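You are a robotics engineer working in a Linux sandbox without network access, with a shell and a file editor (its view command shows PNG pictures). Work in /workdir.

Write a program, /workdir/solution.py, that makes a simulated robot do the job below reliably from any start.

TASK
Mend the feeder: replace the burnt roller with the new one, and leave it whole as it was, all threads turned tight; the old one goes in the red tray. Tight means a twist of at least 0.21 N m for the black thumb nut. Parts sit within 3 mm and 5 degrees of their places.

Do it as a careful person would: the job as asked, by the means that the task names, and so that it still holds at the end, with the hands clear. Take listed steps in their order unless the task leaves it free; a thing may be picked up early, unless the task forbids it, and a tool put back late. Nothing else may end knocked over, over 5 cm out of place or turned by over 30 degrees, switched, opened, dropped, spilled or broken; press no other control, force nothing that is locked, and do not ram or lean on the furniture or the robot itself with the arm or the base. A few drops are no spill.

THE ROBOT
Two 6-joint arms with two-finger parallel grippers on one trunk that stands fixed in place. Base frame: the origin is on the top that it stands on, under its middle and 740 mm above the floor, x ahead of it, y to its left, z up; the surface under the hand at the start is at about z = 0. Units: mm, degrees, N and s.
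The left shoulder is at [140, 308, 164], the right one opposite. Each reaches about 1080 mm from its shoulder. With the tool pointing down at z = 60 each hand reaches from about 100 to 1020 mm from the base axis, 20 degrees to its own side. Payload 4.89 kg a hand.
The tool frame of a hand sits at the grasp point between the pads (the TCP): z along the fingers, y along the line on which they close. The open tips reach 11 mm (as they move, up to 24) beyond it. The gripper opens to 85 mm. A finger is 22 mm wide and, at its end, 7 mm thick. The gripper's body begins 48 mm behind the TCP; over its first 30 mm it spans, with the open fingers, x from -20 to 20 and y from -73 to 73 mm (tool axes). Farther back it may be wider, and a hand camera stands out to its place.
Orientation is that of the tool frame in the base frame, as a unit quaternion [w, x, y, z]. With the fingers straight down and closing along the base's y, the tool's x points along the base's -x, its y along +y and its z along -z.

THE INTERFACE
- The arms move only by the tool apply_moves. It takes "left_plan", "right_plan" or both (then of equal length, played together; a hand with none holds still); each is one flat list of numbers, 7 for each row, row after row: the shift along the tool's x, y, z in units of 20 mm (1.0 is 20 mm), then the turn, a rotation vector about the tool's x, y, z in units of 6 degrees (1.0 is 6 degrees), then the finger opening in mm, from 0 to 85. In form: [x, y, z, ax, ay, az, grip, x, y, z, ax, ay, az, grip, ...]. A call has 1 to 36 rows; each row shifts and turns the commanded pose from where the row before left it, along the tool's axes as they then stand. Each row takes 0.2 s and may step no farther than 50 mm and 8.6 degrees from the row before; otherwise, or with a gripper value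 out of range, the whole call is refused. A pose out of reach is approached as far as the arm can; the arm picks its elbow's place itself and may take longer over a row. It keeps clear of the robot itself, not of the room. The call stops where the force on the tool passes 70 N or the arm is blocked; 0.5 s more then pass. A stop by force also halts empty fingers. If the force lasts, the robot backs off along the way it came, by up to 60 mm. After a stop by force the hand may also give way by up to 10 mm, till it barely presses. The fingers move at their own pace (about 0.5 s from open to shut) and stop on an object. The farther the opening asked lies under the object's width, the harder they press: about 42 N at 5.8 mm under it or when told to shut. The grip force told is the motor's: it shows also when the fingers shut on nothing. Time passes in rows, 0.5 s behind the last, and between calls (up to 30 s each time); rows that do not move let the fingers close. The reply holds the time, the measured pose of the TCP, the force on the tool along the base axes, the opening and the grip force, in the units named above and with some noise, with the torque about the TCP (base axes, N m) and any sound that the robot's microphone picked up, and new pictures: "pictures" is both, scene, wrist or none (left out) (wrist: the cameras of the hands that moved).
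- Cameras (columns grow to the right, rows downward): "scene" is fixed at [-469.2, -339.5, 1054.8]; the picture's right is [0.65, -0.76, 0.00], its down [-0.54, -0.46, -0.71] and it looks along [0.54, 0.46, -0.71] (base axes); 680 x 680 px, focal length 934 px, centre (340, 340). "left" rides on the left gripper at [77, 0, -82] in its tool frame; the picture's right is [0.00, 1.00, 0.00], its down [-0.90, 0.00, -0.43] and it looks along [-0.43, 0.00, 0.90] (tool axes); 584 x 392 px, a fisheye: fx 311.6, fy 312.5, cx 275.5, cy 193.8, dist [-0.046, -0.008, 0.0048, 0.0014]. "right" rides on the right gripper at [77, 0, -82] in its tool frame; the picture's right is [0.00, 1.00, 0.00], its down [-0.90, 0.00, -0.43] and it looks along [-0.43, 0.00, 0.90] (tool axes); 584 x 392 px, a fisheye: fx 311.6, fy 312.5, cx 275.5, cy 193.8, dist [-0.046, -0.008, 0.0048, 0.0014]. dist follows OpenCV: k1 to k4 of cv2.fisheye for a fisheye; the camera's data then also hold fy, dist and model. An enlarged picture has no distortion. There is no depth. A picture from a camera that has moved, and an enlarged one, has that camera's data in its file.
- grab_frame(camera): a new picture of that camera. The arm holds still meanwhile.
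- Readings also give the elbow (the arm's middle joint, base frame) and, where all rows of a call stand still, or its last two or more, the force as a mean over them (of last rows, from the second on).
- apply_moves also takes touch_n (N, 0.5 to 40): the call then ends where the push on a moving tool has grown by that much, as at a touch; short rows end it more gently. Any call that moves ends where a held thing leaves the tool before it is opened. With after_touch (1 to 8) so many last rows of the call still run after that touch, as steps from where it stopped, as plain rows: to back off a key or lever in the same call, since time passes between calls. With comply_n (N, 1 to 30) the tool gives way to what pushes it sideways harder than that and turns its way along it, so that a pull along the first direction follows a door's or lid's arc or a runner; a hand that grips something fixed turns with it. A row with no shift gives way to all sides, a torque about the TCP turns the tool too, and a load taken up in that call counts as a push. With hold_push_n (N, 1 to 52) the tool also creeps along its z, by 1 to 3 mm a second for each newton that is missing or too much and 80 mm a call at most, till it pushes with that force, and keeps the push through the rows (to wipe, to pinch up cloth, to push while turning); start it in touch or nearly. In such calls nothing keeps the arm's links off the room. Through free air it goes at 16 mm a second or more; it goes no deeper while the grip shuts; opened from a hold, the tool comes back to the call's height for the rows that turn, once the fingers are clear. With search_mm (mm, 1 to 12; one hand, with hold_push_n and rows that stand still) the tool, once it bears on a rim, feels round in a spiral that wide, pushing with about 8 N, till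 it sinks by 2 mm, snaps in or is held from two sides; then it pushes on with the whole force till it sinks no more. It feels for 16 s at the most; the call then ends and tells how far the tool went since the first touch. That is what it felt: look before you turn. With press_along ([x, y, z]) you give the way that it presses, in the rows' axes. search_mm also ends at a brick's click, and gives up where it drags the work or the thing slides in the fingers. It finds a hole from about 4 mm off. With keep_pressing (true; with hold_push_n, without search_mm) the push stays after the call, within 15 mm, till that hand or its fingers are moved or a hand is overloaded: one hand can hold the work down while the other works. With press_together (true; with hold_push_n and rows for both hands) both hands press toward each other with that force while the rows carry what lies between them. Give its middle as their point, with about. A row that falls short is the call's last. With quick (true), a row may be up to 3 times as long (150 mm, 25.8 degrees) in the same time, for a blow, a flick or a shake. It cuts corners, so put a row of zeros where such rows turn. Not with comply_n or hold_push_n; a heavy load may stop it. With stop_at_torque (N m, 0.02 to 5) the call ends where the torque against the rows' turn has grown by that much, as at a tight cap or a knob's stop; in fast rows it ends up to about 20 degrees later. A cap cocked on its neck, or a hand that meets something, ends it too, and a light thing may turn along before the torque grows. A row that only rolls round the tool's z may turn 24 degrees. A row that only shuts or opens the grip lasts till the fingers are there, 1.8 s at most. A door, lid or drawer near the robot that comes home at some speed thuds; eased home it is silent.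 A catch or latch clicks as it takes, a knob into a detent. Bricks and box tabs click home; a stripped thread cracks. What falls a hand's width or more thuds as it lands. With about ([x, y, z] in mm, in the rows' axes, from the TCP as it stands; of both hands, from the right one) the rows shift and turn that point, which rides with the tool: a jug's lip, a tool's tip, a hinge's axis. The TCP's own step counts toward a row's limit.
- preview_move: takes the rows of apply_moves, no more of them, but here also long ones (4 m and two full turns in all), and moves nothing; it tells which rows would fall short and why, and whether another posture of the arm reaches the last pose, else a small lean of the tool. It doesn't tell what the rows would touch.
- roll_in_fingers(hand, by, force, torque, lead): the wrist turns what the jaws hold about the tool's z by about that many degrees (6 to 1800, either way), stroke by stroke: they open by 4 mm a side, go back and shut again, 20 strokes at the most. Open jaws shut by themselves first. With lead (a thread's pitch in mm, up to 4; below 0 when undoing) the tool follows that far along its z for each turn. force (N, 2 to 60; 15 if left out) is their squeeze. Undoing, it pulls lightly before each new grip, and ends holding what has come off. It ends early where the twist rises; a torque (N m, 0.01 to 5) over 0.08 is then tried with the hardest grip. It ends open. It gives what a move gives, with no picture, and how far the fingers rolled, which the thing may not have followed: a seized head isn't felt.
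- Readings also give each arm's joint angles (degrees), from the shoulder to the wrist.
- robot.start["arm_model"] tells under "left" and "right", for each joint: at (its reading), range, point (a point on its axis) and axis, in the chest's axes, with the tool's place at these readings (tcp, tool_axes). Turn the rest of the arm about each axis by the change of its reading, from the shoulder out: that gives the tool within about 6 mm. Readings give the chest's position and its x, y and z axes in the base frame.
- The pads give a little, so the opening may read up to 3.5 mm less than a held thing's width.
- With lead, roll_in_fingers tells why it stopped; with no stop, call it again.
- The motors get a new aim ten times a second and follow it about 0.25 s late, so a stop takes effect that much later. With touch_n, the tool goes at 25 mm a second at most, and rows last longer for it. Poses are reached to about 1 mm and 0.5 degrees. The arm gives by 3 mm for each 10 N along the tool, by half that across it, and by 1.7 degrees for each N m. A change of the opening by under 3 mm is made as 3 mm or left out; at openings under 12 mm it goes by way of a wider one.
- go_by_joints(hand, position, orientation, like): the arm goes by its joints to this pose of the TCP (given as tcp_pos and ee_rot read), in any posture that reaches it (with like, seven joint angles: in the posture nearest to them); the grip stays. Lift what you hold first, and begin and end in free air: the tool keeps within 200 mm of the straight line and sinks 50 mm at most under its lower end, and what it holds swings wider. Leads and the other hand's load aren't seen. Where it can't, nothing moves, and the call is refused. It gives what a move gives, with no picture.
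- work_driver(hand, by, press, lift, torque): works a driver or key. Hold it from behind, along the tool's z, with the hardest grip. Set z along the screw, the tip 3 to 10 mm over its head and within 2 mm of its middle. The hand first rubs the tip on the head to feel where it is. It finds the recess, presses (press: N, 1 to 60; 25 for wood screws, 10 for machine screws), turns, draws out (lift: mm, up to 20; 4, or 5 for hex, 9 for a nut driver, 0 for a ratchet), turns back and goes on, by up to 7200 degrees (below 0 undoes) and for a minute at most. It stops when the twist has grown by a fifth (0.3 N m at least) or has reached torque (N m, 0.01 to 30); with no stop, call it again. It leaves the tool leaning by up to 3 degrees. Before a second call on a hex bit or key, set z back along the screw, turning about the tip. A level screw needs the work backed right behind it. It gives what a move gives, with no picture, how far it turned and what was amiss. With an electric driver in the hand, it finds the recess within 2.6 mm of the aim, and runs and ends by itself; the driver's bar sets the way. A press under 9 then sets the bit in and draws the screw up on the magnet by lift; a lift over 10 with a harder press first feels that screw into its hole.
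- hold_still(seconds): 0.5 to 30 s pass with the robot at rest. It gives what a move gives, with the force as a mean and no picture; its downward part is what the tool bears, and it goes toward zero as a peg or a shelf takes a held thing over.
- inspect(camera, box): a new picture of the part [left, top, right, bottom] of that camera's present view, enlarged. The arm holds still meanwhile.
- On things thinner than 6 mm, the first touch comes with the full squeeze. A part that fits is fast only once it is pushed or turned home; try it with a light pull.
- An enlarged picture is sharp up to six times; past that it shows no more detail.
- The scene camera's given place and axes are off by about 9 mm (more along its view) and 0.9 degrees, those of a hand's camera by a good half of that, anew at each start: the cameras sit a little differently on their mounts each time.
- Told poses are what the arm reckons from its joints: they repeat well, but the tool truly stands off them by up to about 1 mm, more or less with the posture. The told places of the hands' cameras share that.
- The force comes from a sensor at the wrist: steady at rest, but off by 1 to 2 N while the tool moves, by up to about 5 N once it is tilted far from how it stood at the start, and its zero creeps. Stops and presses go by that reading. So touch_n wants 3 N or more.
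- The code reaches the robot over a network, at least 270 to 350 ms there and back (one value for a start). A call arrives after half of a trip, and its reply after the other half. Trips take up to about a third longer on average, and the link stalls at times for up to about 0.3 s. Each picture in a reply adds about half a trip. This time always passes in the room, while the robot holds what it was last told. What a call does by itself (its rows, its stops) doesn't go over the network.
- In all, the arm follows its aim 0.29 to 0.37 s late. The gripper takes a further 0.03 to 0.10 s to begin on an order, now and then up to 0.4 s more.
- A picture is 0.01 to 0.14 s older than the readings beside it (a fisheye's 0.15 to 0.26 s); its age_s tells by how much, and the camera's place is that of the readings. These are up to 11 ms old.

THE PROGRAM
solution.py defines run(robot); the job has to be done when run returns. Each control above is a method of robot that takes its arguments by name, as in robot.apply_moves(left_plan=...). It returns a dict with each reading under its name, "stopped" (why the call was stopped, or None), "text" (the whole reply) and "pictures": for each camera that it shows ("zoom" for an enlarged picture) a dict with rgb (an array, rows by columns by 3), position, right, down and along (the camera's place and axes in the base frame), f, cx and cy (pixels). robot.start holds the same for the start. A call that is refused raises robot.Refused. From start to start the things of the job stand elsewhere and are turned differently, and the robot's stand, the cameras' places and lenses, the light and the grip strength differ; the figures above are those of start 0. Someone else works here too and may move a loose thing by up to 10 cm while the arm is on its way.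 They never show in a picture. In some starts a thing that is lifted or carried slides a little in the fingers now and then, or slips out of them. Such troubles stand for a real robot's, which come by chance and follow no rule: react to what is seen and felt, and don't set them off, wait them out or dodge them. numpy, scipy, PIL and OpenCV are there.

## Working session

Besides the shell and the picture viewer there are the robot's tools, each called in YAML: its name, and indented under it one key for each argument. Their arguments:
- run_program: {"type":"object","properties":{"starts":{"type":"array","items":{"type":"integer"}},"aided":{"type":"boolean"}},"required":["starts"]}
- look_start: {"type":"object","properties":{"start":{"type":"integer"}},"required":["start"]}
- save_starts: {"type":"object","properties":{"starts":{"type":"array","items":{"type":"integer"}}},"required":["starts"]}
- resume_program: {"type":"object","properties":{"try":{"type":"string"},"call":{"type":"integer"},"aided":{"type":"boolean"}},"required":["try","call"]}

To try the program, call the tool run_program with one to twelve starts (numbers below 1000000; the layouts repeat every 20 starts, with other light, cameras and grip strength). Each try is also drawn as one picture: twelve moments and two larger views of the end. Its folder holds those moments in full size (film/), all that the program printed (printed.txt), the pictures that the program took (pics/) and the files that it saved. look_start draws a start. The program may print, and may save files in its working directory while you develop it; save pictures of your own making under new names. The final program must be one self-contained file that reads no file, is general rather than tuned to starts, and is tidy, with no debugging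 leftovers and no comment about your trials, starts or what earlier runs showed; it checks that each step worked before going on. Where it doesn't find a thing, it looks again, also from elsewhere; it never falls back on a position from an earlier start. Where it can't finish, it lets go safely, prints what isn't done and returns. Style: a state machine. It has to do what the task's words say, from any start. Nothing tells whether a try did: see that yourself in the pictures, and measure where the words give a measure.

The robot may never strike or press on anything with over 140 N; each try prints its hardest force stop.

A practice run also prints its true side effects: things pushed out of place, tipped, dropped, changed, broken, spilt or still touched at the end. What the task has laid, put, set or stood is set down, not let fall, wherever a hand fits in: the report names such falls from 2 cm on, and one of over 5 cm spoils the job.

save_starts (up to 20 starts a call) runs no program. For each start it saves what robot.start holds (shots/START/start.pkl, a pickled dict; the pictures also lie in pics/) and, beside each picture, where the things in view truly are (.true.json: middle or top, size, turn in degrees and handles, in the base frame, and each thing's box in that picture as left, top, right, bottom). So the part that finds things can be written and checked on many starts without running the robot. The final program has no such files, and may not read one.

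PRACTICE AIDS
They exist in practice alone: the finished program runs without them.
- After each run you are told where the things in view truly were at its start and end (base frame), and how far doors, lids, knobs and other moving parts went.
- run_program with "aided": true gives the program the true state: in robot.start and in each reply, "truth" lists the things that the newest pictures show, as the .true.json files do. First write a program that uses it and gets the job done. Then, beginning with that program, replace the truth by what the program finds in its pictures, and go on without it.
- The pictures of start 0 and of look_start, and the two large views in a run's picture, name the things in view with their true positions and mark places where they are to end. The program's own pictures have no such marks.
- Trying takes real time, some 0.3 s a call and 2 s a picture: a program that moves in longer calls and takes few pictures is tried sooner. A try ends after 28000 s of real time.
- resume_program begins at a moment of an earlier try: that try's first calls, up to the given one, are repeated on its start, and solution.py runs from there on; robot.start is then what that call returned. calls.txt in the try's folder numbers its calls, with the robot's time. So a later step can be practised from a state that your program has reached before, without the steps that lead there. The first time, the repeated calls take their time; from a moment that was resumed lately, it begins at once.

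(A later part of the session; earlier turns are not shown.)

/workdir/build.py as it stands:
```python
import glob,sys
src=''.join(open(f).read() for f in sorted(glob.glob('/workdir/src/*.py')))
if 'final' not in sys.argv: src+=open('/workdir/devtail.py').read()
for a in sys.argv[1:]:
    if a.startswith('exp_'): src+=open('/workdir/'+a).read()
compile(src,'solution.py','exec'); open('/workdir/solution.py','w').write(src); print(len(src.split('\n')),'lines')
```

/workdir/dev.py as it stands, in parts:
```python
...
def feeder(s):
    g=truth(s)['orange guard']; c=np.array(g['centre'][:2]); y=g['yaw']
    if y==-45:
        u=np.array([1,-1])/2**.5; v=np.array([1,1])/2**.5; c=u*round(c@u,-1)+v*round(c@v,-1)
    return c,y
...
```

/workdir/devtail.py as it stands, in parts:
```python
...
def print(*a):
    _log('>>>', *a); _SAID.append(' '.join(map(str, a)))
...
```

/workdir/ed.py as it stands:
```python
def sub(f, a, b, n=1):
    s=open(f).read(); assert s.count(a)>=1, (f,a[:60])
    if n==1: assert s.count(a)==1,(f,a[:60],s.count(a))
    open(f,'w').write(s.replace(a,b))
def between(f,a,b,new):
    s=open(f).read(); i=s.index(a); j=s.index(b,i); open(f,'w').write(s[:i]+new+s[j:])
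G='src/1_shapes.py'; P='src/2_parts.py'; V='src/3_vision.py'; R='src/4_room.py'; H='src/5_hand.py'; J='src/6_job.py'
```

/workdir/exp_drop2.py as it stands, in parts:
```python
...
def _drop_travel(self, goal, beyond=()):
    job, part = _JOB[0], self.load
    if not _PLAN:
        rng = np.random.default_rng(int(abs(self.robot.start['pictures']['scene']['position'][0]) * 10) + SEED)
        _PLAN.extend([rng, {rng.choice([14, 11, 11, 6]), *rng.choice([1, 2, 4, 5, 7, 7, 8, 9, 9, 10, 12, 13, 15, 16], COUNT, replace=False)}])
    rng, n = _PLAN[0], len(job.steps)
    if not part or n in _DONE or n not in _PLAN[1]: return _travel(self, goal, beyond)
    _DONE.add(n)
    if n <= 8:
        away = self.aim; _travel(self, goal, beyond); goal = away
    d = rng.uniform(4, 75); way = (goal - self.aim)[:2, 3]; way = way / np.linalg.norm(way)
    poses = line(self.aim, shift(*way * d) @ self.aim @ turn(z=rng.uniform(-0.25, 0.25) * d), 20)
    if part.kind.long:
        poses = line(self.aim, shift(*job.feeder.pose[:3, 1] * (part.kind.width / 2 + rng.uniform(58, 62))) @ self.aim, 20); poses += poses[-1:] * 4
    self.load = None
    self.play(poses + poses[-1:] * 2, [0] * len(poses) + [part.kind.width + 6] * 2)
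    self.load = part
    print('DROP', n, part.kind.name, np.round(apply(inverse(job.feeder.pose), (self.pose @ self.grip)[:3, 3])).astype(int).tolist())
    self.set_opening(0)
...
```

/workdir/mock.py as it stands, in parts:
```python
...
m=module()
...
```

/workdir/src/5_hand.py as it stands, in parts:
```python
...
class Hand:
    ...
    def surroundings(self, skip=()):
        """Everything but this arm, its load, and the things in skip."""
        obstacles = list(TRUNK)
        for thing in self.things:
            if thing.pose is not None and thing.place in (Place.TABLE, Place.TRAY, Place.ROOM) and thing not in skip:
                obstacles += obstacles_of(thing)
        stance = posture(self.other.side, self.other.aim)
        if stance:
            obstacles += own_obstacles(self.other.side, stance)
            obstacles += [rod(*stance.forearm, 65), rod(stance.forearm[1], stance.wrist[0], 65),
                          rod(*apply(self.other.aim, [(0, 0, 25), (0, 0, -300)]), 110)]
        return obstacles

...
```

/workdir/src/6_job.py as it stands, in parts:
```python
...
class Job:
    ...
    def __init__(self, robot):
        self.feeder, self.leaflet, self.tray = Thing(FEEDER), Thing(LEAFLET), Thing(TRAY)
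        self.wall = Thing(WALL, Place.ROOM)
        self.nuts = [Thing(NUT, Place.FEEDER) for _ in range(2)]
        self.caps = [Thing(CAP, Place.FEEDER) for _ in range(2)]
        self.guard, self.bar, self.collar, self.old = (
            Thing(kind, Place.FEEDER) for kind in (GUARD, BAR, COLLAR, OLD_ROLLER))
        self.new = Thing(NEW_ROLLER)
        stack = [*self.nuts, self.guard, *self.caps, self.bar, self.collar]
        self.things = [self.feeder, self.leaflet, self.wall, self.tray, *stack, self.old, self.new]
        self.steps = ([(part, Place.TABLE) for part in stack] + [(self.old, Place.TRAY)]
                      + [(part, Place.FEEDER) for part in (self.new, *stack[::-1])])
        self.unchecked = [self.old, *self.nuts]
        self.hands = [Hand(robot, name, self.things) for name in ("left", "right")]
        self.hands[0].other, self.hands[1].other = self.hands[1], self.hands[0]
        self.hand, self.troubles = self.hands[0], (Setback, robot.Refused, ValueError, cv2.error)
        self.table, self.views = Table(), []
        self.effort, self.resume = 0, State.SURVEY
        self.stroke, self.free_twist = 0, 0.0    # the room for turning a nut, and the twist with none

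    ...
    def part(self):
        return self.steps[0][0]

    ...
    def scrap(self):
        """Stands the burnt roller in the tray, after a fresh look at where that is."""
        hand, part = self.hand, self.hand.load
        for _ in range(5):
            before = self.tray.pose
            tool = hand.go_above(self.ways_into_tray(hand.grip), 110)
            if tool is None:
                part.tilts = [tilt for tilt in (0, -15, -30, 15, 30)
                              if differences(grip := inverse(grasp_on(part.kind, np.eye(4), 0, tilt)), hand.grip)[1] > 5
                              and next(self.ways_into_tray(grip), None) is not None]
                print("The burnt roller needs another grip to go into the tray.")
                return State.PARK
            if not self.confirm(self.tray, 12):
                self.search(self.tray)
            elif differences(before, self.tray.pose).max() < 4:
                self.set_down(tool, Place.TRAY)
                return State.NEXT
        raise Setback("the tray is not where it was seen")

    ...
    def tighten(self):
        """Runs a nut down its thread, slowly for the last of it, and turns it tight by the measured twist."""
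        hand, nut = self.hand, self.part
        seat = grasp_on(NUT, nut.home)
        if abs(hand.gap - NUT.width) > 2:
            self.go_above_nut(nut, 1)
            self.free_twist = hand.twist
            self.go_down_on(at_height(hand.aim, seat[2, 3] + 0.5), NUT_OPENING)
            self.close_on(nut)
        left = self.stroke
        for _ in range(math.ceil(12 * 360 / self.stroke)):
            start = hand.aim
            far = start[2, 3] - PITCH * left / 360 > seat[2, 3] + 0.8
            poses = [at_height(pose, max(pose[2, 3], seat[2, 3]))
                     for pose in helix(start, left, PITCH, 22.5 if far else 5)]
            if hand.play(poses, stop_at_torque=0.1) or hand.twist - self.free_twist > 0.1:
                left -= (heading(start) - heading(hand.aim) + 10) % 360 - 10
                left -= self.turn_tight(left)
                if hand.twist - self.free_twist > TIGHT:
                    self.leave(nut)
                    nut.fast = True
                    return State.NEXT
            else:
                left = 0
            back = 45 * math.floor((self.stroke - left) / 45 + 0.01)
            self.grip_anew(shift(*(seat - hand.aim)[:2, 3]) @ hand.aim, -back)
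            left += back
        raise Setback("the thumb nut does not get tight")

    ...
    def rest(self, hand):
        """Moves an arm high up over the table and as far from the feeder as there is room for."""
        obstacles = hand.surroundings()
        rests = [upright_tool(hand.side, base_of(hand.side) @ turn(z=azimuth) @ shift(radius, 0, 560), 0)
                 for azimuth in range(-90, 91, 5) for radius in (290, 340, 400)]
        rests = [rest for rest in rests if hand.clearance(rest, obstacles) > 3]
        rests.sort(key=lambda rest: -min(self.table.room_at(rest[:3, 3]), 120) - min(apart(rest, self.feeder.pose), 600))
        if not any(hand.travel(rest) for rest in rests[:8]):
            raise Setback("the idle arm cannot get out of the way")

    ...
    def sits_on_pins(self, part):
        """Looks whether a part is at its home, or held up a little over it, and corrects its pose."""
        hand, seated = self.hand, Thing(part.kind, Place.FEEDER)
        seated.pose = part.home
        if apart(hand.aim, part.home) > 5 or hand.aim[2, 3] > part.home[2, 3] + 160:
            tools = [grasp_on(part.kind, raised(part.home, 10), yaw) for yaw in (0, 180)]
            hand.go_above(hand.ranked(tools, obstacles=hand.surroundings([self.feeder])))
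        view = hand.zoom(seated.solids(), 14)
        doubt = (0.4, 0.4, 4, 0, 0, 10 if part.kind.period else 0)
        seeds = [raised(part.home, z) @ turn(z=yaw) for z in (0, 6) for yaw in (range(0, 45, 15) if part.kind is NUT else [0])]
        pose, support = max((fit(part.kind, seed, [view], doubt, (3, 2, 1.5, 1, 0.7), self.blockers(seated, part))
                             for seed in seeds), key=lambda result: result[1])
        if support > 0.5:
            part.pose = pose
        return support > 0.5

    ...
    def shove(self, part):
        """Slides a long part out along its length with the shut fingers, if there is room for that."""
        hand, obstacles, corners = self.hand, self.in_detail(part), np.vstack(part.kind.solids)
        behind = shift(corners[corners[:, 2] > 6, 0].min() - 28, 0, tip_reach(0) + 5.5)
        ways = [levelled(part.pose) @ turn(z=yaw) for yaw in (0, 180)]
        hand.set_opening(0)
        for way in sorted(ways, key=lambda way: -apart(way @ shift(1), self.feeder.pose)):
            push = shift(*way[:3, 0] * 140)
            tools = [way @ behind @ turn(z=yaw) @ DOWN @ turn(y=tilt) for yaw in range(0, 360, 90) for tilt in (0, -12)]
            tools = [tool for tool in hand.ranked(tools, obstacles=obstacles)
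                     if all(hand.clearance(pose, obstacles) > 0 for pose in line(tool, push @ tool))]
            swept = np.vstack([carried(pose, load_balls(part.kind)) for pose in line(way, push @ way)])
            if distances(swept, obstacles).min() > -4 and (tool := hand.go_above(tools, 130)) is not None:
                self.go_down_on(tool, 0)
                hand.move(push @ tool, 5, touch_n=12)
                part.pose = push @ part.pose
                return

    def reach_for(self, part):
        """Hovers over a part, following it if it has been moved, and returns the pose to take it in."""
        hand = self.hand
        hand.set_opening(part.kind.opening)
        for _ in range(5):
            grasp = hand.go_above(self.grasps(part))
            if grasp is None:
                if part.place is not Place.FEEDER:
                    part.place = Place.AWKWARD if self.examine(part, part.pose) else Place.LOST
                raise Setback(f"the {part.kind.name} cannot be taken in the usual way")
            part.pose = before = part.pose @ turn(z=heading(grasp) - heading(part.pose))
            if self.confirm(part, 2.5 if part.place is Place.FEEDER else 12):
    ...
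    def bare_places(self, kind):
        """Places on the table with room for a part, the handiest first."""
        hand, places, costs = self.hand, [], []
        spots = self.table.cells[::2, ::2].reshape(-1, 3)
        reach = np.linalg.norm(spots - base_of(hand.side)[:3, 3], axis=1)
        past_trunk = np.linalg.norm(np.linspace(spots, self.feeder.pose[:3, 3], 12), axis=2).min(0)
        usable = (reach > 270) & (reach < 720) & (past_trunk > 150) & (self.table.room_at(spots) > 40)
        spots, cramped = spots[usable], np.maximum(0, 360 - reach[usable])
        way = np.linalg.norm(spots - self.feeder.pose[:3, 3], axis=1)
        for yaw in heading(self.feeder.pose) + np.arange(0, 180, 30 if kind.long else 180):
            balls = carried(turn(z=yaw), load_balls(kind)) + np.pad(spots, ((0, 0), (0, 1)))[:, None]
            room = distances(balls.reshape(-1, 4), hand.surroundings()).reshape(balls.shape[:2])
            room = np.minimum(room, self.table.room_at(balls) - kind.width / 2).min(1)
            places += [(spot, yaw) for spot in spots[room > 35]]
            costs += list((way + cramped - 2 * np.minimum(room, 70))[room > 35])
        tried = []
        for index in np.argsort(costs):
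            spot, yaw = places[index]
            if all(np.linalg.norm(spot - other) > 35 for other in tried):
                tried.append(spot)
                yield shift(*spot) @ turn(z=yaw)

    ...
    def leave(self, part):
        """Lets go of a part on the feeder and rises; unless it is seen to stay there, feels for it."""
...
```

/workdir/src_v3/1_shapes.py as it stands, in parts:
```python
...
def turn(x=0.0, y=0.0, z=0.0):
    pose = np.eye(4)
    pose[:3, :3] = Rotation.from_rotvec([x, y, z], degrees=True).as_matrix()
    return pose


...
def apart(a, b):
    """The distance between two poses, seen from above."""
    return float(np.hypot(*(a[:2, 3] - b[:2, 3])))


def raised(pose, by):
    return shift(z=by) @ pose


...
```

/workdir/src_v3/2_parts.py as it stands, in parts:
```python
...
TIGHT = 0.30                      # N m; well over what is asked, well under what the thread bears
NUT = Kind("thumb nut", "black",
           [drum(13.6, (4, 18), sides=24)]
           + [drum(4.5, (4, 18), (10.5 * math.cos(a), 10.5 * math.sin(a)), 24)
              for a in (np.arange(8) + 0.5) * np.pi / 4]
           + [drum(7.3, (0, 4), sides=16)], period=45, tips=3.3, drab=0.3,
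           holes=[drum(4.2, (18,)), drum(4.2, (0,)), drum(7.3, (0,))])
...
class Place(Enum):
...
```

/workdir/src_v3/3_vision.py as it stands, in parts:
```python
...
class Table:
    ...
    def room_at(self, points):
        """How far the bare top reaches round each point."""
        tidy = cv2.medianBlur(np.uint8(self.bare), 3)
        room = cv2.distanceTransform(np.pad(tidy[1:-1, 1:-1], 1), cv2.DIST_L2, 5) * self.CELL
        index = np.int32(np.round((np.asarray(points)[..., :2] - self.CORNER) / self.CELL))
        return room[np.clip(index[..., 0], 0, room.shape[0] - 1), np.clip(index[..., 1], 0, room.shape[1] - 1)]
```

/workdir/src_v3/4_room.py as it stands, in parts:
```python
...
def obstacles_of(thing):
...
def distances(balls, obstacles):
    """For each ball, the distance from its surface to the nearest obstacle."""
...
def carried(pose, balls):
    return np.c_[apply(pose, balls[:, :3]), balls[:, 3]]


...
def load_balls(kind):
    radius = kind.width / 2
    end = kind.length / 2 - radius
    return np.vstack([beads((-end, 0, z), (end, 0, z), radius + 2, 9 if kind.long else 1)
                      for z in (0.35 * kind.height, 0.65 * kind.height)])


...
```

```bash
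cd /workdir && python3 - <<'E'
from ed import *
sub(J,"costs += list((way + cramped - 2 * np.minimum(room, 70))[room > 35])","costs += list((way + 1.5 * cramped - 3 * np.minimum(room, 100))[room > 35])")
E
(python3 mock.py 0 1 2 3 4 5 6 7 8 9 > /tmp/m0 2>&1 & python3 mock.py 10 11 12 13 14 15 16 17 18 19 > /tmp/m1 2>&1; wait); cat /tmp/m0 /tmp/m1 | sed 's/cpu [0-9]*s //; s/rest \[[^]]*\] //; s/The burnt roller needs another grip to go into the tray./regrip/' | cut -c1-230
```

```text
0 614s wall 285 arm 253 nut[190,149] nut[230,49] guard[-330,90] cap[-50,109] cap[130,109] bar[370,69] collar[189,-9] roller[226,-112] roller[-125,130]tilt20 []
1 602s wall 502 arm 498 nut[39,121] nut[-31,107] guard[364,-118] cap[110,107] cap[251,192] bar[-314,-232] collar[-172,78] roller[223,41] []
2 594s wall 502 arm 497 nut[250,8] nut[66,135] guard[335,-133] cap[-230,64] cap[179,135] bar[377,135] collar[-3,121] roller[109,-123] []
3 589s wall 285 arm 260 nut[90,149] nut[-9,130] guard[309,70] cap[70,-130] cap[-69,110] bar[-430,110] collar[189,30] roller[249,-111] []
4 586s wall 351 arm 346 nut[-250,-9] nut[-209,130] guard[-90,-129] cap[-29,109] cap[150,129] bar[-390,69] collar[-109,110] roller[219,13] []
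5 624s wall 285 arm 263 nut[-250,-9] nut[-229,110] guard[-390,9] cap[-10,110] cap[-110,129] bar[-230,-109] collar[50,109] roller[270,44] roller[-312,190]tilt10 []
6 599s wall 502 arm 497 nut[237,93] nut[53,135] guard[392,107] cap[-45,121] cap[152,149] bar[-342,-232] collar[-116,107] roller[221,-100] []
7 608s wall 502 arm 497 nut[236,107] nut[10,107] guard[-173,121] cap[179,50] cap[363,64] bar[292,-232] collar[222,206] roller[215,-69] []
8 594s wall 502 arm 497 nut[236,22] nut[-230,121] guard[377,-34] cap[10,107] cap[-74,107] bar[-301,220] collar[95,107] roller[136,-138] []
9 636s wall 502 arm 497 nut[11,121] nut[223,78] guard[392,79] cap[95,121] cap[-73,121] bar[-342,-232] collar[-186,93] roller[216,-86] roller[162,138]tilt20 []
10 588s wall 350 arm 345 nut[-250,-9] nut[-9,130] guard[170,129] cap[-210,130] cap[-209,-129] bar[-170,190] collar[-109,-129] roller[229,-23] []
11 618s wall 285 arm 245 nut[-189,150] nut[-250,-9] guard[-90,-129] cap[-89,150] cap[90,149] bar[-369,50] collar[190,129] roller[-189,50] roller[236,-27]tilt15 ['regrip']
12 592s wall 502 arm 497 nut[-3,135] nut[223,78] guard[-186,149] cap[95,121] cap[-172,79] bar[-300,-217] collar[350,64] roller[255,-96] []
13 593s wall 322 arm 317 nut[-29,150] nut[-169,170] guard[-289,109] cap[70,130] cap[169,-130] bar[-450,110] collar[70,-109] roller[263,26] []
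14 603s wall 502 arm 497 nut[208,107] nut[10,107] guard[391,64] cap[109,121] cap[-286,121] bar[307,-217] collar[-173,64] roller[222,-50] []
15 589s wall 363 arm 358 nut[10,170] nut[-129,170] guard[250,129] cap[-30,-129] cap[-250,129] bar[-450,130] collar[-29,110] roller[179,-119] []
16 581s wall 347 arm 343 nut[30,170] nut[-89,170] guard[249,110] cap[-29,-129] cap[110,130] bar[-390,110] collar[-9,110] roller[160,-120] []
17 610s wall 351 arm 346 nut[-229,90] nut[-230,-89] guard[410,109] cap[-29,109] cap[-109,110] bar[-430,109] collar[-190,-10] roller[251,0] []
18 646s wall 502 arm 497 nut[238,78] nut[12,107] guard[379,-5] cap[82,121] cap[167,121] bar[-115,-161] collar[181,50] roller[280,149] roller[167,-79]tilt15 roller[278,150]tilt10 ['regrip']
19 597s wall 340 arm 335 nut[-189,150] nut[-250,10] guard[-30,130] cap[-210,-130] cap[29,-130] bar[390,149] collar[-190,-50] roller[249,0] []
```

```bash
cd /workdir && python3 - <<'E'
from ed import *
sub(J,"costs += list((way + 1.5 * cramped - 3 * np.minimum(room, 100))[room > 35])","costs += list((way + cramped - 2 * np.minimum(room, 70))[room > 35])")
sub(J,"""            if part.kind.long:
                self.shove(part)
""","""            if not (part.kind.long and self.shove(part)):
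                self.make_room(part)
""")
sub(J,'''"""Slides a long part out along its length with the shut fingers, if there is room for that."""''','''"""Slides a long part out along its length with the shut fingers; False if there is no room."""''')
sub(J,"""                part.pose = push @ part.pose
                return
""","""                part.pose = push @ part.pose
                return True
        return False

    def make_room(self, part):
        \"\"\"Puts in a step that moves a parked part out of this one's way; none is moved twice.\"\"\"
        balls = carried(part.pose, load_balls(part.kind))
        for other in self.movable:
            if other.place is Place.TABLE and distances(balls, obstacles_of(other)).min() < 35:
                self.movable.remove(other)
                self.steps.insert(0, (other, Place.TABLE))
                other.place = part.place = Place.AWKWARD
                return
""")
sub(J,"        self.unchecked = [self.old, *self.nuts]\n","        self.movable, self.unchecked = stack, [self.old, *self.nuts]\n")
sub(H,"if thing.pose is not None and thing.place in (Place.TABLE, Place.TRAY, Place.ROOM) and thing not in skip:",
      "if thing.pose is not None and thing.place not in (Place.FEEDER, Place.HAND, Place.LOST) and thing not in skip:")
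E
awk 'length > 120 {print FILENAME": "FNR": "length}' src/*.py; grep -n "Place.AWKWARD" src/*.py | cut -c1-150
```

```text
src/5_hand.py: 115: 122
src/6_job.py: 422: 121
src/6_job.py: 467: 127
src/6_job.py:148:        if part.place is Place.AWKWARD:
src/6_job.py:565:            part.place, part.pose = (Place.TABLE, levelled(pose)) if standing else (Place.AWKWARD, pose)
src/6_job.py:634:                other.place = part.place = Place.AWKWARD
src/6_job.py:645:                    part.place = Place.AWKWARD if self.examine(part, part.pose) else Place.LOST
```

```bash
cd /workdir && python3 - <<'E'
from ed import *
sub(H,"""            if thing.pose is not None and thing.place not in (Place.FEEDER, Place.HAND, Place.LOST) and thing not in skip:
""","""            stands_alone = thing.place not in (Place.FEEDER, Place.HAND, Place.LOST)
            if stands_alone and thing.pose is not None and thing not in skip:
""")
sub(J,"""        rests.sort(key=lambda rest: -min(self.table.room_at(rest[:3, 3]), 120) - min(apart(rest, self.feeder.pose), 600))
""","""        rests.sort(key=lambda rest: -min(self.table.room_at(rest[:3, 3]), 120)
                   - min(apart(rest, self.feeder.pose), 600))
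""")
sub(J,"""        seeds = [raised(part.home, z) @ turn(z=yaw) for z in (0, 6) for yaw in (range(0, 45, 15) if part.kind is NUT else [0])]
""","""        yaws = (0, 15, 30) if part.kind is NUT else (0,)
        seeds = [raised(part.home, z) @ turn(z=yaw) for z in (0, 6) for yaw in yaws]
""")
sub(J,"""                if hand.twist - self.free_twist > TIGHT:
                    self.leave(nut)
""","""                if (twist := hand.twist - self.free_twist) > TIGHT:
                    print(f"Tightened a thumb nut to {twist:.2f} N m.")
                    self.leave(nut)
""")
E
awk 'length > 120 {print FILENAME": "FNR": "length}' src/*.py; python3 mock.py 0 11 | cut -c1-250; python3 build.py final
```

```text
0 625s cpu 15s wall 285 arm 265 rest [ 388 -331] nut[-50,110] nut[150,129] guard[249,109] cap[-110,129] cap[-209,130] bar[-290,70] collar[89,-109] roller[226,-112] roller[194,207]tilt20 ['Tightened a thumb nut to 0.40 N m.', 'Tightened a thumb nut to
11 617s cpu 18s wall 285 arm 245 rest [460 420] nut[-70,-129] nut[-109,150] guard[-210,-10] cap[89,130] cap[-130,-110] bar[-330,10] collar[190,129] roller[9,-130] roller[236,-27]tilt15 ['The burnt roller needs another grip to go into the tray.', 'Tig
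1799 lines
```

run_program:
  starts: [500,501,503,505,506,508,509,511,512,517,518,519]

```text
start 500: the program ran to its end; ended at 989 s after 400 calls; force stops 0; side effects: none; picture: runs/024_start500/film.png
truly, at the start (base frame, mm): metal drive roller middle [270.0, 272.0, 42.0], turned -90.0 degrees; new roller middle [149.0, 281.0, 24.0], turned -16.0 degrees; bridge bar middle [270.0, 250.0, 83.0], turned -90.0 degrees; orange guard middle [270.0, 250.0, 100.0], turned -90.0 degrees; black thumb nut middle [270.0, 342.0, 100.0], turned -90.0 degrees; black thumb nut middle [270.0, 158.0, 100.0], turned -90.0 degrees; burnt roller middle [270.0, 228.0, 42.0], turned -90.0 degrees; scrap top [157.0, 23.0, 4.0], turned -60.0 degrees; red tray middle [157.0, 23.0, 18.0], turned -60.0 degrees; leaflet middle [567.0, 368.0, 133.0], turned -107.0 degrees
truly, at the end (base frame, mm): metal drive roller middle [270.0, 272.0, 42.0], turned -90.0 degrees; new roller middle [270.0, 227.0, 42.0], turned -54.0 degrees; bridge bar middle [270.0, 250.0, 83.0], turned -90.0 degrees; orange guard middle [270.0, 250.0, 100.0], turned -90.0 degrees; blue shaft cap middle [270.0, 272.0, 95.0], turned -79.0 degrees; blue shaft cap middle [270.0, 227.0, 95.0], turned -71.0 degrees; black thumb nut middle [270.0, 342.0, 100.0], turned 38.0 degrees; black thumb nut middle [270.0, 158.0, 100.0], turned -137.0 degrees; burnt roller middle [157.0, 21.0, 28.0], turned -134.0 degrees; scrap top [157.0, 23.0, 4.0], turned -60.0 degrees; red tray middle [157.0, 23.0, 18.0], turned -60.0 degrees
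The thumb nut is on the table.
The thumb nut is on the table.
The guard is on the table.
The cap is on the table.
The cap is on the table.
The bridge bar is on the table.
The collar is on the table.
The burnt roller is in the red tray.
The new roller is on the feeder.
The collar is on the feeder.
The bridge bar is on the feeder.
The cap is on the feeder.
The cap is on the feeder.
The guard is on the feeder.
Tightened a thumb nut to 0.34 N m.
The thumb nut is on the feeder.
Tightened a thumb nut to 0.36 N m.
The thumb nut is on the feeder.
The feeder is mended.

start 501: the program ran to its end; ended at 1057 s after 412 calls; force stops 0; side effects: none; picture: runs/024_start501/film.png
truly, at the start (base frame, mm): metal drive roller middle [210.0, -182.0, 42.0], turned -45.0 degrees; new roller middle [10.0, -137.0, 24.0], turned 177.0 degrees; brass collar middle [210.0, -182.0, 72.0], turned -45.0 degrees; brass collar middle [242.0, -214.0, 72.0], turned -45.0 degrees; bridge bar middle [226.0, -198.0, 83.0], turned -45.0 degrees; orange guard middle [226.0, -198.0, 100.0], turned -45.0 degrees; blue shaft cap middle [210.0, -182.0, 95.0], turned -45.0 degrees; blue shaft cap middle [242.0, -214.0, 95.0], turned -45.0 degrees; black thumb nut middle [161.0, -133.0, 100.0], turned -45.0 degrees; black thumb nut middle [291.0, -263.0, 100.0], turned -45.0 degrees; burnt roller middle [242.0, -214.0, 42.0], turned -45.0 degrees; scrap top [414.0, -327.0, 4.0], turned -52.0 degrees; leaflet middle [353.0, 61.0, 133.0], turned -32.0 degrees; red tray middle [414.0, -327.0, 18.0], turned -52.0 degrees
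truly, at the end (base frame, mm): metal drive roller middle [210.0, -182.0, 42.0], turned -45.0 degrees; new roller middle [242.0, -214.0, 42.0], turned -175.0 degrees; brass collar middle [210.0, -182.0, 72.0], turned -45.0 degrees; brass collar middle [242.0, -214.0, 72.0], turned -45.0 degrees; bridge bar middle [226.0, -198.0, 83.0], turned -45.0 degrees; orange guard middle [226.0, -198.0, 100.0], turned -45.0 degrees; blue shaft cap middle [210.0, -182.0, 95.0], turned -63.0 degrees; blue shaft cap middle [242.0, -214.0, 95.0], turned 116.0 degrees; black thumb nut middle [161.0, -133.0, 100.0], turned -36.0 degrees; black thumb nut middle [291.0, -263.0, 100.0], turned 12.0 degrees; burnt roller middle [414.0, -327.0, 28.0], turned -127.0 degrees; scrap top [414.0, -327.0, 4.0], turned -52.0 degrees; red tray middle [414.0, -327.0, 18.0], turned -52.0 degrees; leaflet middle [353.0, 61.0, 133.0], turned -32.0 degrees
The thumb nut is on the table.
The thumb nut is on the table.
The guard is on the table.
The cap is on the table.
The cap is on the table.
The bridge bar is on the table.
The collar is on the table.
The burnt roller is in the red tray.
The new roller is on the feeder.
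The collar is on the feeder.
The bridge bar is on the feeder.
Setback in PICK: the cap is no longer between the fingers.
Setback in PICK: the cap is not where it was seen.
Found the cap on the table.
The cap is on the feeder.
The cap is on the feeder.
The guard is on the feeder.
Tightened a thumb nut to 0.43 N m.
The thumb nut is on the feeder.
Tightened a thumb nut to 0.51 N m.
The thumb nut is on the feeder.
The feeder is mended.

start 503: the program ran to its end; ended at 959 s after 388 calls; force stops 0; side effects: none; picture: runs/024_start503/film.png
truly, at the start (base frame, mm): metal drive roller middle [270.0, 172.0, 42.0], turned -90.0 degrees; new roller middle [355.0, 300.0, 24.0], turned -126.0 degrees; bridge bar middle [270.0, 150.0, 83.0], turned -90.0 degrees; orange guard middle [270.0, 150.0, 100.0], turned -90.0 degrees; black thumb nut middle [270.0, 242.0, 100.0], turned -90.0 degrees; black thumb nut middle [270.0, 58.0, 100.0], turned -90.0 degrees; burnt roller middle [270.0, 128.0, 42.0], turned -90.0 degrees; scrap top [159.0, -99.0, 4.0], turned -114.0 degrees; leaflet middle [583.0, 233.0, 133.0], turned -75.0 degrees; red tray middle [159.0, -99.0, 18.0], turned -114.0 degrees
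truly, at the end (base frame, mm): metal drive roller middle [270.0, 172.0, 42.0], turned -90.0 degrees; new roller middle [270.0, 127.0, 42.0], turned -111.0 degrees; brass collar middle [270.0, 127.0, 72.0], turned -90.0 degrees; bridge bar middle [270.0, 150.0, 83.0], turned -90.0 degrees; orange guard middle [270.0, 150.0, 100.0], turned -90.0 degrees; blue shaft cap middle [270.0, 172.0, 95.0], turned -90.0 degrees; blue shaft cap middle [270.0, 127.0, 95.0], turned -72.0 degrees; black thumb nut middle [270.0, 242.0, 100.0], turned -172.0 degrees; black thumb nut middle [270.0, 58.0, 100.0], turned 163.0 degrees; burnt roller middle [158.0, -99.0, 28.0], turned 171.0 degrees; scrap top [159.0, -99.0, 4.0], turned -114.0 degrees; red tray middle [159.0, -99.0, 18.0], turned -114.0 degrees
The thumb nut is on the table.
The thumb nut is on the table.
The guard is on the table.
The cap is on the table.
The cap is on the table.
The bridge bar is on the table.
The collar is on the table.
The burnt roller is in the red tray.
The new roller is on the feeder.
The collar is on the feeder.
The bridge bar is on the feeder.
The cap is on the feeder.
The cap is on the feeder.
The guard is on the feeder.
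Tightened a thumb nut to 0.31 N m.
The thumb nut is on the feeder.
Tightened a thumb nut to 0.41 N m.
The thumb nut is on the feeder.
The feeder is mended.

start 505: the program ran to its end; ended at 1021 s after 426 calls; force stops 0; side effects: none; picture: runs/024_start505/film.png
truly, at the start (base frame, mm): metal drive roller middle [270.0, -227.0, 42.0], turned -90.0 degrees; new roller middle [111.0, -231.0, 24.0], turned -135.0 degrees; bridge bar middle [270.0, -250.0, 83.0], turned -90.0 degrees; orange guard middle [270.0, -250.0, 100.0], turned -90.0 degrees; black thumb nut middle [270.0, -158.0, 100.0], turned -90.0 degrees; black thumb nut middle [270.0, -342.0, 100.0], turned -90.0 degrees; burnt roller middle [270.0, -272.0, 42.0], turned -90.0 degrees; scrap top [315.0, -520.0, 4.0], turned -63.0 degrees; leaflet middle [551.0, -289.0, 133.0], turned -102.0 degrees; red tray middle [315.0, -520.0, 18.0], turned -63.0 degrees
truly, at the end (base frame, mm): metal drive roller middle [270.0, -227.0, 42.0], turned -90.0 degrees; new roller middle [270.0, -272.0, 42.0], turned 69.0 degrees; bridge bar middle [270.0, -249.0, 83.0], turned -90.0 degrees; orange guard middle [271.0, -250.0, 100.0], turned -90.0 degrees; black thumb nut middle [270.0, -158.0, 100.0], turned 179.0 degrees; black thumb nut middle [270.0, -342.0, 100.0], turned -162.0 degrees; burnt roller middle [316.0, -521.0, 28.0], turned -138.0 degrees; scrap top [315.0, -520.0, 4.0], turned -63.0 degrees; red tray middle [315.0, -520.0, 18.0], turned -63.0 degrees; leaflet middle [551.0, -289.0, 133.0], turned -102.0 degrees
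The thumb nut is on the table.
The thumb nut is on the table.
The guard is on the table.
The cap is on the table.
The cap is on the table.
The bridge bar is on the table.
The collar is on the table.
The burnt roller is in the red tray.
The new roller is on the feeder.
The collar is on the feeder.
The bridge bar is on the feeder.
The cap is on the feeder.
The cap is on the feeder.
The guard is on the feeder.
Tightened a thumb nut to 0.34 N m.
The thumb nut is on the feeder.
Setback in MOUNT: the thumb nut slipped out of the fingers.
Found the thumb nut on the table.
Tightened a thumb nut to 0.36 N m.
The thumb nut is on the feeder.
The feeder is mended.

start 506: the program ran to its end; ended at 1012 s after 415 calls; force stops 0; side effects: none; picture: runs/024_start506/film.png
truly, at the start (base frame, mm): metal drive roller middle [210.0, -182.0, 42.0], turned -45.0 degrees; new roller middle [15.0, -187.0, 24.0], turned 1.0 degrees; brass collar middle [210.0, -182.0, 72.0], turned -45.0 degrees; brass collar middle [242.0, -214.0, 72.0], turned -45.0 degrees; bridge bar middle [226.0, -198.0, 83.0], turned -45.0 degrees; orange guard middle [226.0, -198.0, 100.0], turned -45.0 degrees; blue shaft cap middle [210.0, -182.0, 95.0], turned -45.0 degrees; black thumb nut middle [161.0, -133.0, 100.0], turned -45.0 degrees; black thumb nut middle [291.0, -263.0, 100.0], turned -45.0 degrees; burnt roller middle [242.0, -214.0, 42.0], turned -45.0 degrees; scrap top [312.0, -426.0, 4.0], turned -45.0 degrees; leaflet middle [350.0, 87.0, 133.0], turned -33.0 degrees; red tray middle [312.0, -426.0, 18.0], turned -45.0 degrees
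truly, at the end (base frame, mm): metal drive roller middle [210.0, -182.0, 42.0], turned -45.0 degrees; new roller middle [242.0, -214.0, 42.0], turned -26.0 degrees; brass collar middle [210.0, -182.0, 72.0], turned -45.0 degrees; brass collar middle [242.0, -214.0, 72.0], turned 50.0 degrees; bridge bar middle [227.0, -198.0, 83.0], turned -45.0 degrees; orange guard middle [227.0, -199.0, 100.0], turned -45.0 degrees; blue shaft cap middle [210.0, -182.0, 95.0], turned -26.0 degrees; black thumb nut middle [161.0, -133.0, 100.0], turned -111.0 degrees; black thumb nut middle [291.0, -263.0, 100.0], turned -28.0 degrees; burnt roller middle [313.0, -426.0, 28.0], turned -120.0 degrees; scrap top [312.0, -426.0, 4.0], turned -45.0 degrees; red tray middle [312.0, -426.0, 18.0], turned -45.0 degrees
The thumb nut is on the table.
The thumb nut is on the table.
The guard is on the table.
The cap is on the table.
The cap is on the table.
Setback in PICK: the bridge bar slipped out of the fingers.
Found the bridge bar on the feeder.
The bridge bar is on the table.
The collar is on the table.
The burnt roller is in the red tray.
The new roller is on the feeder.
Setback in PICK: the collar slipped out of the fingers.
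Found the collar on the table.
The collar is on the feeder.
The bridge bar is on the feeder.
The cap is on the feeder.
The cap is on the feeder.
The guard is on the feeder.
Tightened a thumb nut to 0.53 N m.
The thumb nut is on the feeder.
Tightened a thumb nut to 0.35 N m.
The thumb nut is on the feeder.
The feeder is mended.

start 508: the program ran to its end; ended at 1168 s after 493 calls; force stops 0; side effects: none; picture: runs/024_start508/film.png
truly, at the start (base frame, mm): metal drive roller middle [281.0, -253.0, 42.0], turned -45.0 degrees; new roller middle [143.0, -162.0, 24.0], turned 127.0 degrees; brass collar middle [281.0, -253.0, 72.0], turned -45.0 degrees; brass collar middle [313.0, -285.0, 72.0], turned -45.0 degrees; bridge bar middle [297.0, -269.0, 83.0], turned -45.0 degrees; orange guard middle [297.0, -269.0, 100.0], turned -45.0 degrees; blue shaft cap middle [281.0, -253.0, 95.0], turned -45.0 degrees; blue shaft cap middle [313.0, -285.0, 95.0], turned -45.0 degrees; black thumb nut middle [232.0, -204.0, 100.0], turned -45.0 degrees; black thumb nut middle [362.0, -334.0, 100.0], turned -45.0 degrees; burnt roller middle [313.0, -285.0, 42.0], turned -45.0 degrees; scrap top [295.0, -463.0, 4.0], turned -45.0 degrees; leaflet middle [564.0, -159.0, 133.0], turned -50.0 degrees; red tray middle [295.0, -463.0, 18.0], turned -45.0 degrees
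truly, at the end (base frame, mm): metal drive roller middle [281.0, -253.0, 42.0], turned -45.0 degrees; new roller middle [313.0, -285.0, 42.0], turned 85.0 degrees; brass collar middle [281.0, -253.0, 72.0], turned -45.0 degrees; brass collar middle [313.0, -285.0, 72.0], turned 7.0 degrees; bridge bar middle [297.0, -268.0, 83.0], turned -45.0 degrees; orange guard middle [296.0, -268.0, 100.0], turned -45.0 degrees; blue shaft cap middle [281.0, -253.0, 95.0], turned -65.0 degrees; black thumb nut middle [232.0, -204.0, 100.0], turned -134.0 degrees; black thumb nut middle [362.0, -334.0, 100.0], turned -172.0 degrees; burnt roller middle [291.0, -464.0, 28.0], turned -90.0 degrees; scrap top [295.0, -463.0, 4.0], turned -45.0 degrees; red tray middle [295.0, -463.0, 18.0], turned -45.0 degrees
The thumb nut is on the table.
The thumb nut is on the table.
The guard is on the table.
The cap is on the table.
The cap is on the table.
The bridge bar is on the table.
The collar is on the table.
The burnt roller is in the red tray.
The new roller is on the feeder.
The collar is on the feeder.
The bridge bar is on the feeder.
The cap is on the feeder.
The cap is on the feeder.
The guard has slid in the fingers; taking it anew.
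The guard is on the feeder.
Tightened a thumb nut to 0.42 N m.
The thumb nut is on the feeder.
Setback in MOUNT: the thumb nut slipped out of the fingers.
Found the thumb nut lying awkwardly.
Found the thumb nut lying awkwardly.
Found the thumb nut on the table.
Tightened a thumb nut to 0.31 N m.
The thumb nut is on the feeder.
The feeder is mended.

start 509: the program ran to its end; ended at 997 s after 415 calls; force stops 0; side effects: none; picture: runs/024_start509/film.png
truly, at the start (base frame, mm): metal drive roller middle [210.0, -182.0, 42.0], turned -45.0 degrees; new roller middle [-1.0, -263.0, 24.0], turned 3.0 degrees; bridge bar middle [226.0, -198.0, 83.0], turned -45.0 degrees; orange guard middle [226.0, -198.0, 100.0], turned -45.0 degrees; black thumb nut middle [161.0, -133.0, 100.0], turned -45.0 degrees; black thumb nut middle [291.0, -263.0, 100.0], turned -45.0 degrees; burnt roller middle [242.0, -214.0, 42.0], turned -45.0 degrees; scrap top [318.0, -412.0, 4.0], turned -32.0 degrees; leaflet middle [441.0, 2.0, 133.0], turned -42.0 degrees; red tray middle [318.0, -412.0, 18.0], turned -32.0 degrees
truly, at the end (base frame, mm): metal drive roller middle [210.0, -182.0, 42.0], turned -45.0 degrees; new roller middle [242.0, -214.0, 42.0], turned -160.0 degrees; bridge bar middle [226.0, -198.0, 83.0], turned -45.0 degrees; orange guard middle [226.0, -197.0, 100.0], turned -45.0 degrees; black thumb nut middle [161.0, -133.0, 100.0], turned -24.0 degrees; black thumb nut middle [291.0, -263.0, 100.0], turned -161.0 degrees; burnt roller middle [321.0, -412.0, 28.0], turned -107.0 degrees; scrap top [318.0, -411.0, 4.0], turned -32.0 degrees; red tray middle [318.0, -411.0, 18.0], turned -32.0 degrees
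The thumb nut is on the table.
The thumb nut is on the table.
The guard is on the table.
The cap is on the table.
The cap is on the table.
The bridge bar is on the table.
The collar is on the table.
The burnt roller is in the red tray.
The new roller is on the feeder.
The collar is on the feeder.
The bridge bar is on the feeder.
The cap is on the feeder.
The cap is on the feeder.
The guard is on the feeder.
Tightened a thumb nut to 0.39 N m.
The thumb nut is on the feeder.
Tightened a thumb nut to 0.33 N m.
The thumb nut is on the feeder.
The feeder is mended.

start 511: the program ran to its end; ended at 1038 s after 406 calls; force stops 0; side effects: none; picture: runs/024_start511/film.png
truly, at the start (base frame, mm): metal drive roller middle [270.0, -127.0, 42.0], turned -90.0 degrees; new roller middle [379.0, -150.0, 24.0], turned 36.0 degrees; brass collar middle [270.0, -127.0, 72.0], turned -90.0 degrees; brass collar middle [270.0, -172.0, 72.0], turned -90.0 degrees; bridge bar middle [270.0, -150.0, 83.0], turned -90.0 degrees; orange guard middle [270.0, -150.0, 100.0], turned -90.0 degrees; blue shaft cap middle [270.0, -127.0, 95.0], turned -90.0 degrees; blue shaft cap middle [270.0, -172.0, 95.0], turned -90.0 degrees; black thumb nut middle [270.0, -58.0, 100.0], turned -90.0 degrees; black thumb nut middle [270.0, -242.0, 100.0], turned -90.0 degrees; burnt roller middle [270.0, -172.0, 42.0], turned -90.0 degrees; scrap top [239.0, -387.0, 4.0], turned -62.0 degrees; leaflet middle [606.0, -270.0, 133.0], turned -94.0 degrees; red tray middle [239.0, -387.0, 18.0], turned -62.0 degrees
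truly, at the end (base frame, mm): metal drive roller middle [270.0, -127.0, 42.0], turned -90.0 degrees; new roller middle [270.0, -173.0, 42.0], turned -104.0 degrees; brass collar middle [270.0, -127.0, 72.0], turned -90.0 degrees; brass collar middle [270.0, -172.0, 72.0], turned -90.0 degrees; bridge bar middle [270.0, -150.0, 83.0], turned -90.0 degrees; orange guard middle [271.0, -150.0, 100.0], turned -90.0 degrees; blue shaft cap middle [270.0, -127.0, 95.0], turned -109.0 degrees; blue shaft cap middle [270.0, -172.0, 95.0], turned -90.0 degrees; black thumb nut middle [270.0, -58.0, 100.0], turned -72.0 degrees; black thumb nut middle [270.0, -242.0, 100.0], turned -14.0 degrees; burnt roller middle [239.0, -387.0, 28.0], turned 13.0 degrees; scrap top [239.0, -387.0, 4.0], turned -62.0 degrees; red tray middle [239.0, -387.0, 18.0], turned -62.0 degrees; leaflet middle [606.0, -270.0, 133.0], turned -94.0 degrees
The thumb nut is on the table.
The thumb nut is on the table.
The guard is on the table.
The cap is on the table.
The cap is on the table.
The bridge bar is on the table.
The collar is on the table.
The burnt roller needs another grip to go into the tray.
The burnt roller is in the red tray.
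The new roller is on the feeder.
The collar is on the feeder.
The bridge bar is on the feeder.
The cap is on the feeder.
The cap is on the feeder.
The guard is on the feeder.
Tightened a thumb nut to 0.38 N m.
The thumb nut is on the feeder.
Tightened a thumb nut to 0.38 N m.
The thumb nut is on the feeder.
The feeder is mended.

start 512: the program ran to its end; ended at 941 s after 386 calls; force stops 0; side effects: none; picture: runs/024_start512/film.png
truly, at the start (base frame, mm): metal drive roller middle [210.0, -182.0, 42.0], turned -45.0 degrees; new roller middle [48.0, -105.0, 24.0], turned 153.0 degrees; bridge bar middle [226.0, -198.0, 83.0], turned -45.0 degrees; orange guard middle [226.0, -198.0, 100.0], turned -45.0 degrees; black thumb nut middle [161.0, -133.0, 100.0], turned -45.0 degrees; black thumb nut middle [291.0, -263.0, 100.0], turned -45.0 degrees; burnt roller middle [242.0, -214.0, 42.0], turned -45.0 degrees; scrap top [339.0, -447.0, 4.0], turned -18.0 degrees; red tray middle [339.0, -447.0, 18.0], turned -18.0 degrees; leaflet middle [513.0, -45.0, 133.0], turned -54.0 degrees
truly, at the end (base frame, mm): metal drive roller middle [210.0, -182.0, 42.0], turned -45.0 degrees; new roller middle [242.0, -214.0, 42.0], turned 161.0 degrees; bridge bar middle [227.0, -198.0, 83.0], turned -45.0 degrees; orange guard middle [227.0, -198.0, 100.0], turned -44.0 degrees; black thumb nut middle [161.0, -133.0, 100.0], turned -115.0 degrees; black thumb nut middle [291.0, -263.0, 100.0], turned -111.0 degrees; burnt roller middle [342.0, -447.0, 28.0], turned -94.0 degrees; scrap top [339.0, -447.0, 4.0], turned -18.0 degrees; red tray middle [339.0, -447.0, 18.0], turned -18.0 degrees
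The thumb nut is on the table.
The thumb nut is on the table.
The guard is on the table.
The cap is on the table.
The cap is on the table.
The bridge bar is on the table.
The collar is on the table.
The burnt roller is in the red tray.
The new roller is on the feeder.
The collar is on the feeder.
The bridge bar is on the feeder.
The cap is on the feeder.
The cap is on the feeder.
The guard is on the feeder.
Tightened a thumb nut to 0.41 N m.
The thumb nut is on the feeder.
Tightened a thumb nut to 0.31 N m.
The thumb nut is on the feeder.
The feeder is mended.

start 517: the program ran to its end; ended at 1020 s after 412 calls; force stops 0; side effects: none; picture: runs/024_start517/film.png
truly, at the start (base frame, mm): metal drive roller middle [270.0, -227.0, 42.0], turned -90.0 degrees; new roller middle [246.0, 92.0, 24.0], turned -91.0 degrees; bridge bar middle [270.0, -250.0, 83.0], turned -90.0 degrees; orange guard middle [270.0, -250.0, 100.0], turned -90.0 degrees; black thumb nut middle [270.0, -158.0, 100.0], turned -90.0 degrees; black thumb nut middle [270.0, -342.0, 100.0], turned -90.0 degrees; burnt roller middle [270.0, -272.0, 42.0], turned -90.0 degrees; scrap top [270.0, -502.0, 4.0], turned -118.0 degrees; red tray middle [270.0, -502.0, 18.0], turned -118.0 degrees; leaflet middle [536.0, -260.0, 133.0], turned -103.0 degrees
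truly, at the end (base frame, mm): metal drive roller middle [270.0, -227.0, 42.0], turned -90.0 degrees; new roller middle [270.0, -273.0, 42.0], turned -105.0 degrees; bridge bar middle [270.0, -250.0, 83.0], turned -90.0 degrees; orange guard middle [270.0, -249.0, 100.0], turned -90.0 degrees; black thumb nut middle [270.0, -158.0, 100.0], turned 46.0 degrees; black thumb nut middle [270.0, -342.0, 100.0], turned 131.0 degrees; burnt roller middle [286.0, -490.0, 28.0], turned -178.0 degrees; scrap top [270.0, -502.0, 4.0], turned -118.0 degrees; red tray middle [270.0, -502.0, 18.0], turned -118.0 degrees; leaflet middle [536.0, -260.0, 133.0], turned -103.0 degrees
The thumb nut is on the table.
The thumb nut is on the table.
The guard is on the table.
The cap is on the table.
The cap is on the table.
The bridge bar is on the table.
The collar is on the table.
The burnt roller is in the red tray.
The new roller is on the feeder.
The collar is on the feeder.
The bridge bar is on the feeder.
The cap is on the feeder.
The cap is on the feeder.
The guard is on the feeder.
Tightened a thumb nut to 0.45 N m.
The thumb nut is on the feeder.
Tightened a thumb nut to 0.39 N m.
The thumb nut is on the feeder.
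The feeder is mended.

start 518: the program ran to its end; ended at 1472 s after 639 calls; force stops 0; side effects: none; picture: runs/024_start518/film.png
truly, at the start (base frame, mm): metal drive roller middle [140.0, -111.0, 42.0], turned -45.0 degrees; new roller middle [-28.0, -256.0, 24.0], turned 146.0 degrees; brass collar middle [140.0, -111.0, 72.0], turned -45.0 degrees; brass collar middle [171.0, -143.0, 72.0], turned -45.0 degrees; bridge bar middle [156.0, -127.0, 83.0], turned -45.0 degrees; orange guard middle [156.0, -127.0, 100.0], turned -45.0 degrees; blue shaft cap middle [140.0, -111.0, 95.0], turned -45.0 degrees; blue shaft cap middle [171.0, -143.0, 95.0], turned -45.0 degrees; black thumb nut middle [91.0, -62.0, 100.0], turned -45.0 degrees; black thumb nut middle [221.0, -192.0, 100.0], turned -45.0 degrees; burnt roller middle [171.0, -143.0, 42.0], turned -45.0 degrees; scrap top [237.0, -326.0, 4.0], turned -66.0 degrees; leaflet middle [408.0, 26.0, 133.0], turned -35.0 degrees; red tray middle [237.0, -326.0, 18.0], turned -66.0 degrees
truly, at the end (base frame, mm): metal drive roller middle [140.0, -111.0, 42.0], turned -45.0 degrees; new roller middle [171.0, -143.0, 42.0], turned 136.0 degrees; brass collar middle [140.0, -111.0, 72.0], turned -45.0 degrees; brass collar middle [171.0, -143.0, 72.0], turned 55.0 degrees; bridge bar middle [155.0, -127.0, 83.0], turned -45.0 degrees; orange guard middle [156.0, -127.0, 100.0], turned -45.0 degrees; blue shaft cap middle [140.0, -111.0, 95.0], turned -45.0 degrees; blue shaft cap middle [171.0, -143.0, 95.0], turned -45.0 degrees; black thumb nut middle [91.0, -62.0, 100.0], turned -102.0 degrees; black thumb nut middle [221.0, -192.0, 100.0], turned -87.0 degrees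; burnt roller middle [236.0, -327.0, 28.0], turned 69.0 degrees; scrap top [237.0, -326.0, 4.0], turned -66.0 degrees; red tray middle [237.0, -326.0, 18.0], turned -66.0 degrees; leaflet middle [408.0, 26.0, 133.0], turned -35.0 degrees
The thumb nut is on the table.
The thumb nut is on the table.
The guard is on the table.
The cap is on the table.
The cap is on the table.
The bridge bar is on the table.
The collar is on the table.
The burnt roller needs another grip to go into the tray.
The burnt roller is in the red tray.
Setback in PARK: the new roller slipped out of the fingers.
Found the new roller lying awkwardly.
Found the new roller lying awkwardly.
Found the new roller on the table.
The new roller is on the feeder.
Setback in PICK: the collar is no longer between the fingers.
Setback in PICK: the collar is not where it was seen.
Found the collar on the table.
The collar is on the feeder.
The bridge bar is on the feeder.
The cap is on the feeder.
The cap is on the feeder.
The guard has slid in the fingers; taking it anew.
The guard has slid in the fingers; taking it anew.
The guard is on the feeder.
Tightened a thumb nut to 0.33 N m.
The thumb nut is on the feeder.
Setback in MOUNT: the thumb nut slipped out of the fingers.
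Found the thumb nut lying awkwardly.
Found the thumb nut lying awkwardly.
Found the thumb nut on the table.
Tightened a thumb nut to 0.33 N m.
The thumb nut is on the feeder.
The feeder is mended.

start 519: the program ran to its end; ended at 998 s after 402 calls; force stops 0; side effects: none; picture: runs/024_start519/film.png
truly, at the start (base frame, mm): metal drive roller middle [270.0, -28.0, 42.0], turned -90.0 degrees; new roller middle [166.0, 28.0, 24.0], turned 139.0 degrees; brass collar middle [270.0, -28.0, 72.0], turned -90.0 degrees; brass collar middle [270.0, -72.0, 72.0], turned -90.0 degrees; bridge bar middle [270.0, -50.0, 83.0], turned -90.0 degrees; orange guard middle [270.0, -50.0, 100.0], turned -90.0 degrees; blue shaft cap middle [270.0, -27.0, 95.0], turned -90.0 degrees; blue shaft cap middle [270.0, -72.0, 95.0], turned -90.0 degrees; black thumb nut middle [270.0, 42.0, 100.0], turned -90.0 degrees; black thumb nut middle [270.0, -142.0, 100.0], turned -90.0 degrees; burnt roller middle [270.0, -72.0, 42.0], turned -90.0 degrees; scrap top [152.0, -223.0, 4.0], turned -120.0 degrees; leaflet middle [602.0, -46.0, 133.0], turned -109.0 degrees
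truly, at the end (base frame, mm): metal drive roller middle [270.0, -28.0, 42.0], turned -90.0 degrees; new roller middle [270.0, -73.0, 42.0], turned 81.0 degrees; bridge bar middle [270.0, -50.0, 83.0], turned -90.0 degrees; orange guard middle [270.0, -50.0, 100.0], turned -90.0 degrees; black thumb nut middle [270.0, 42.0, 100.0], turned 164.0 degrees; black thumb nut middle [270.0, -142.0, 100.0], turned 94.0 degrees; burnt roller middle [156.0, -205.0, 28.0], turned -59.0 degrees; scrap top [152.0, -223.0, 4.0], turned -120.0 degrees; red tray middle [152.0, -223.0, 18.0], turned -120.0 degrees
The thumb nut is on the table.
The thumb nut is on the table.
The guard is on the table.
The cap is on the table.
The cap is on the table.
The bridge bar is on the table.
The collar is on the table.
The burnt roller is in the red tray.
The new roller is on the feeder.
The collar is on the feeder.
The bridge bar is on the feeder.
The cap is on the feeder.
The cap is on the feeder.
The guard is on the feeder.
Setback in PICK: the thumb nut is no longer between the fingers.
Setback in PICK: the thumb nut is not where it was seen.
Found the thumb nut on the table.
Tightened a thumb nut to 0.46 N m.
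The thumb nut is on the feeder.
Tightened a thumb nut to 0.31 N m.
The thumb nut is on the feeder.
The feeder is mended.
```

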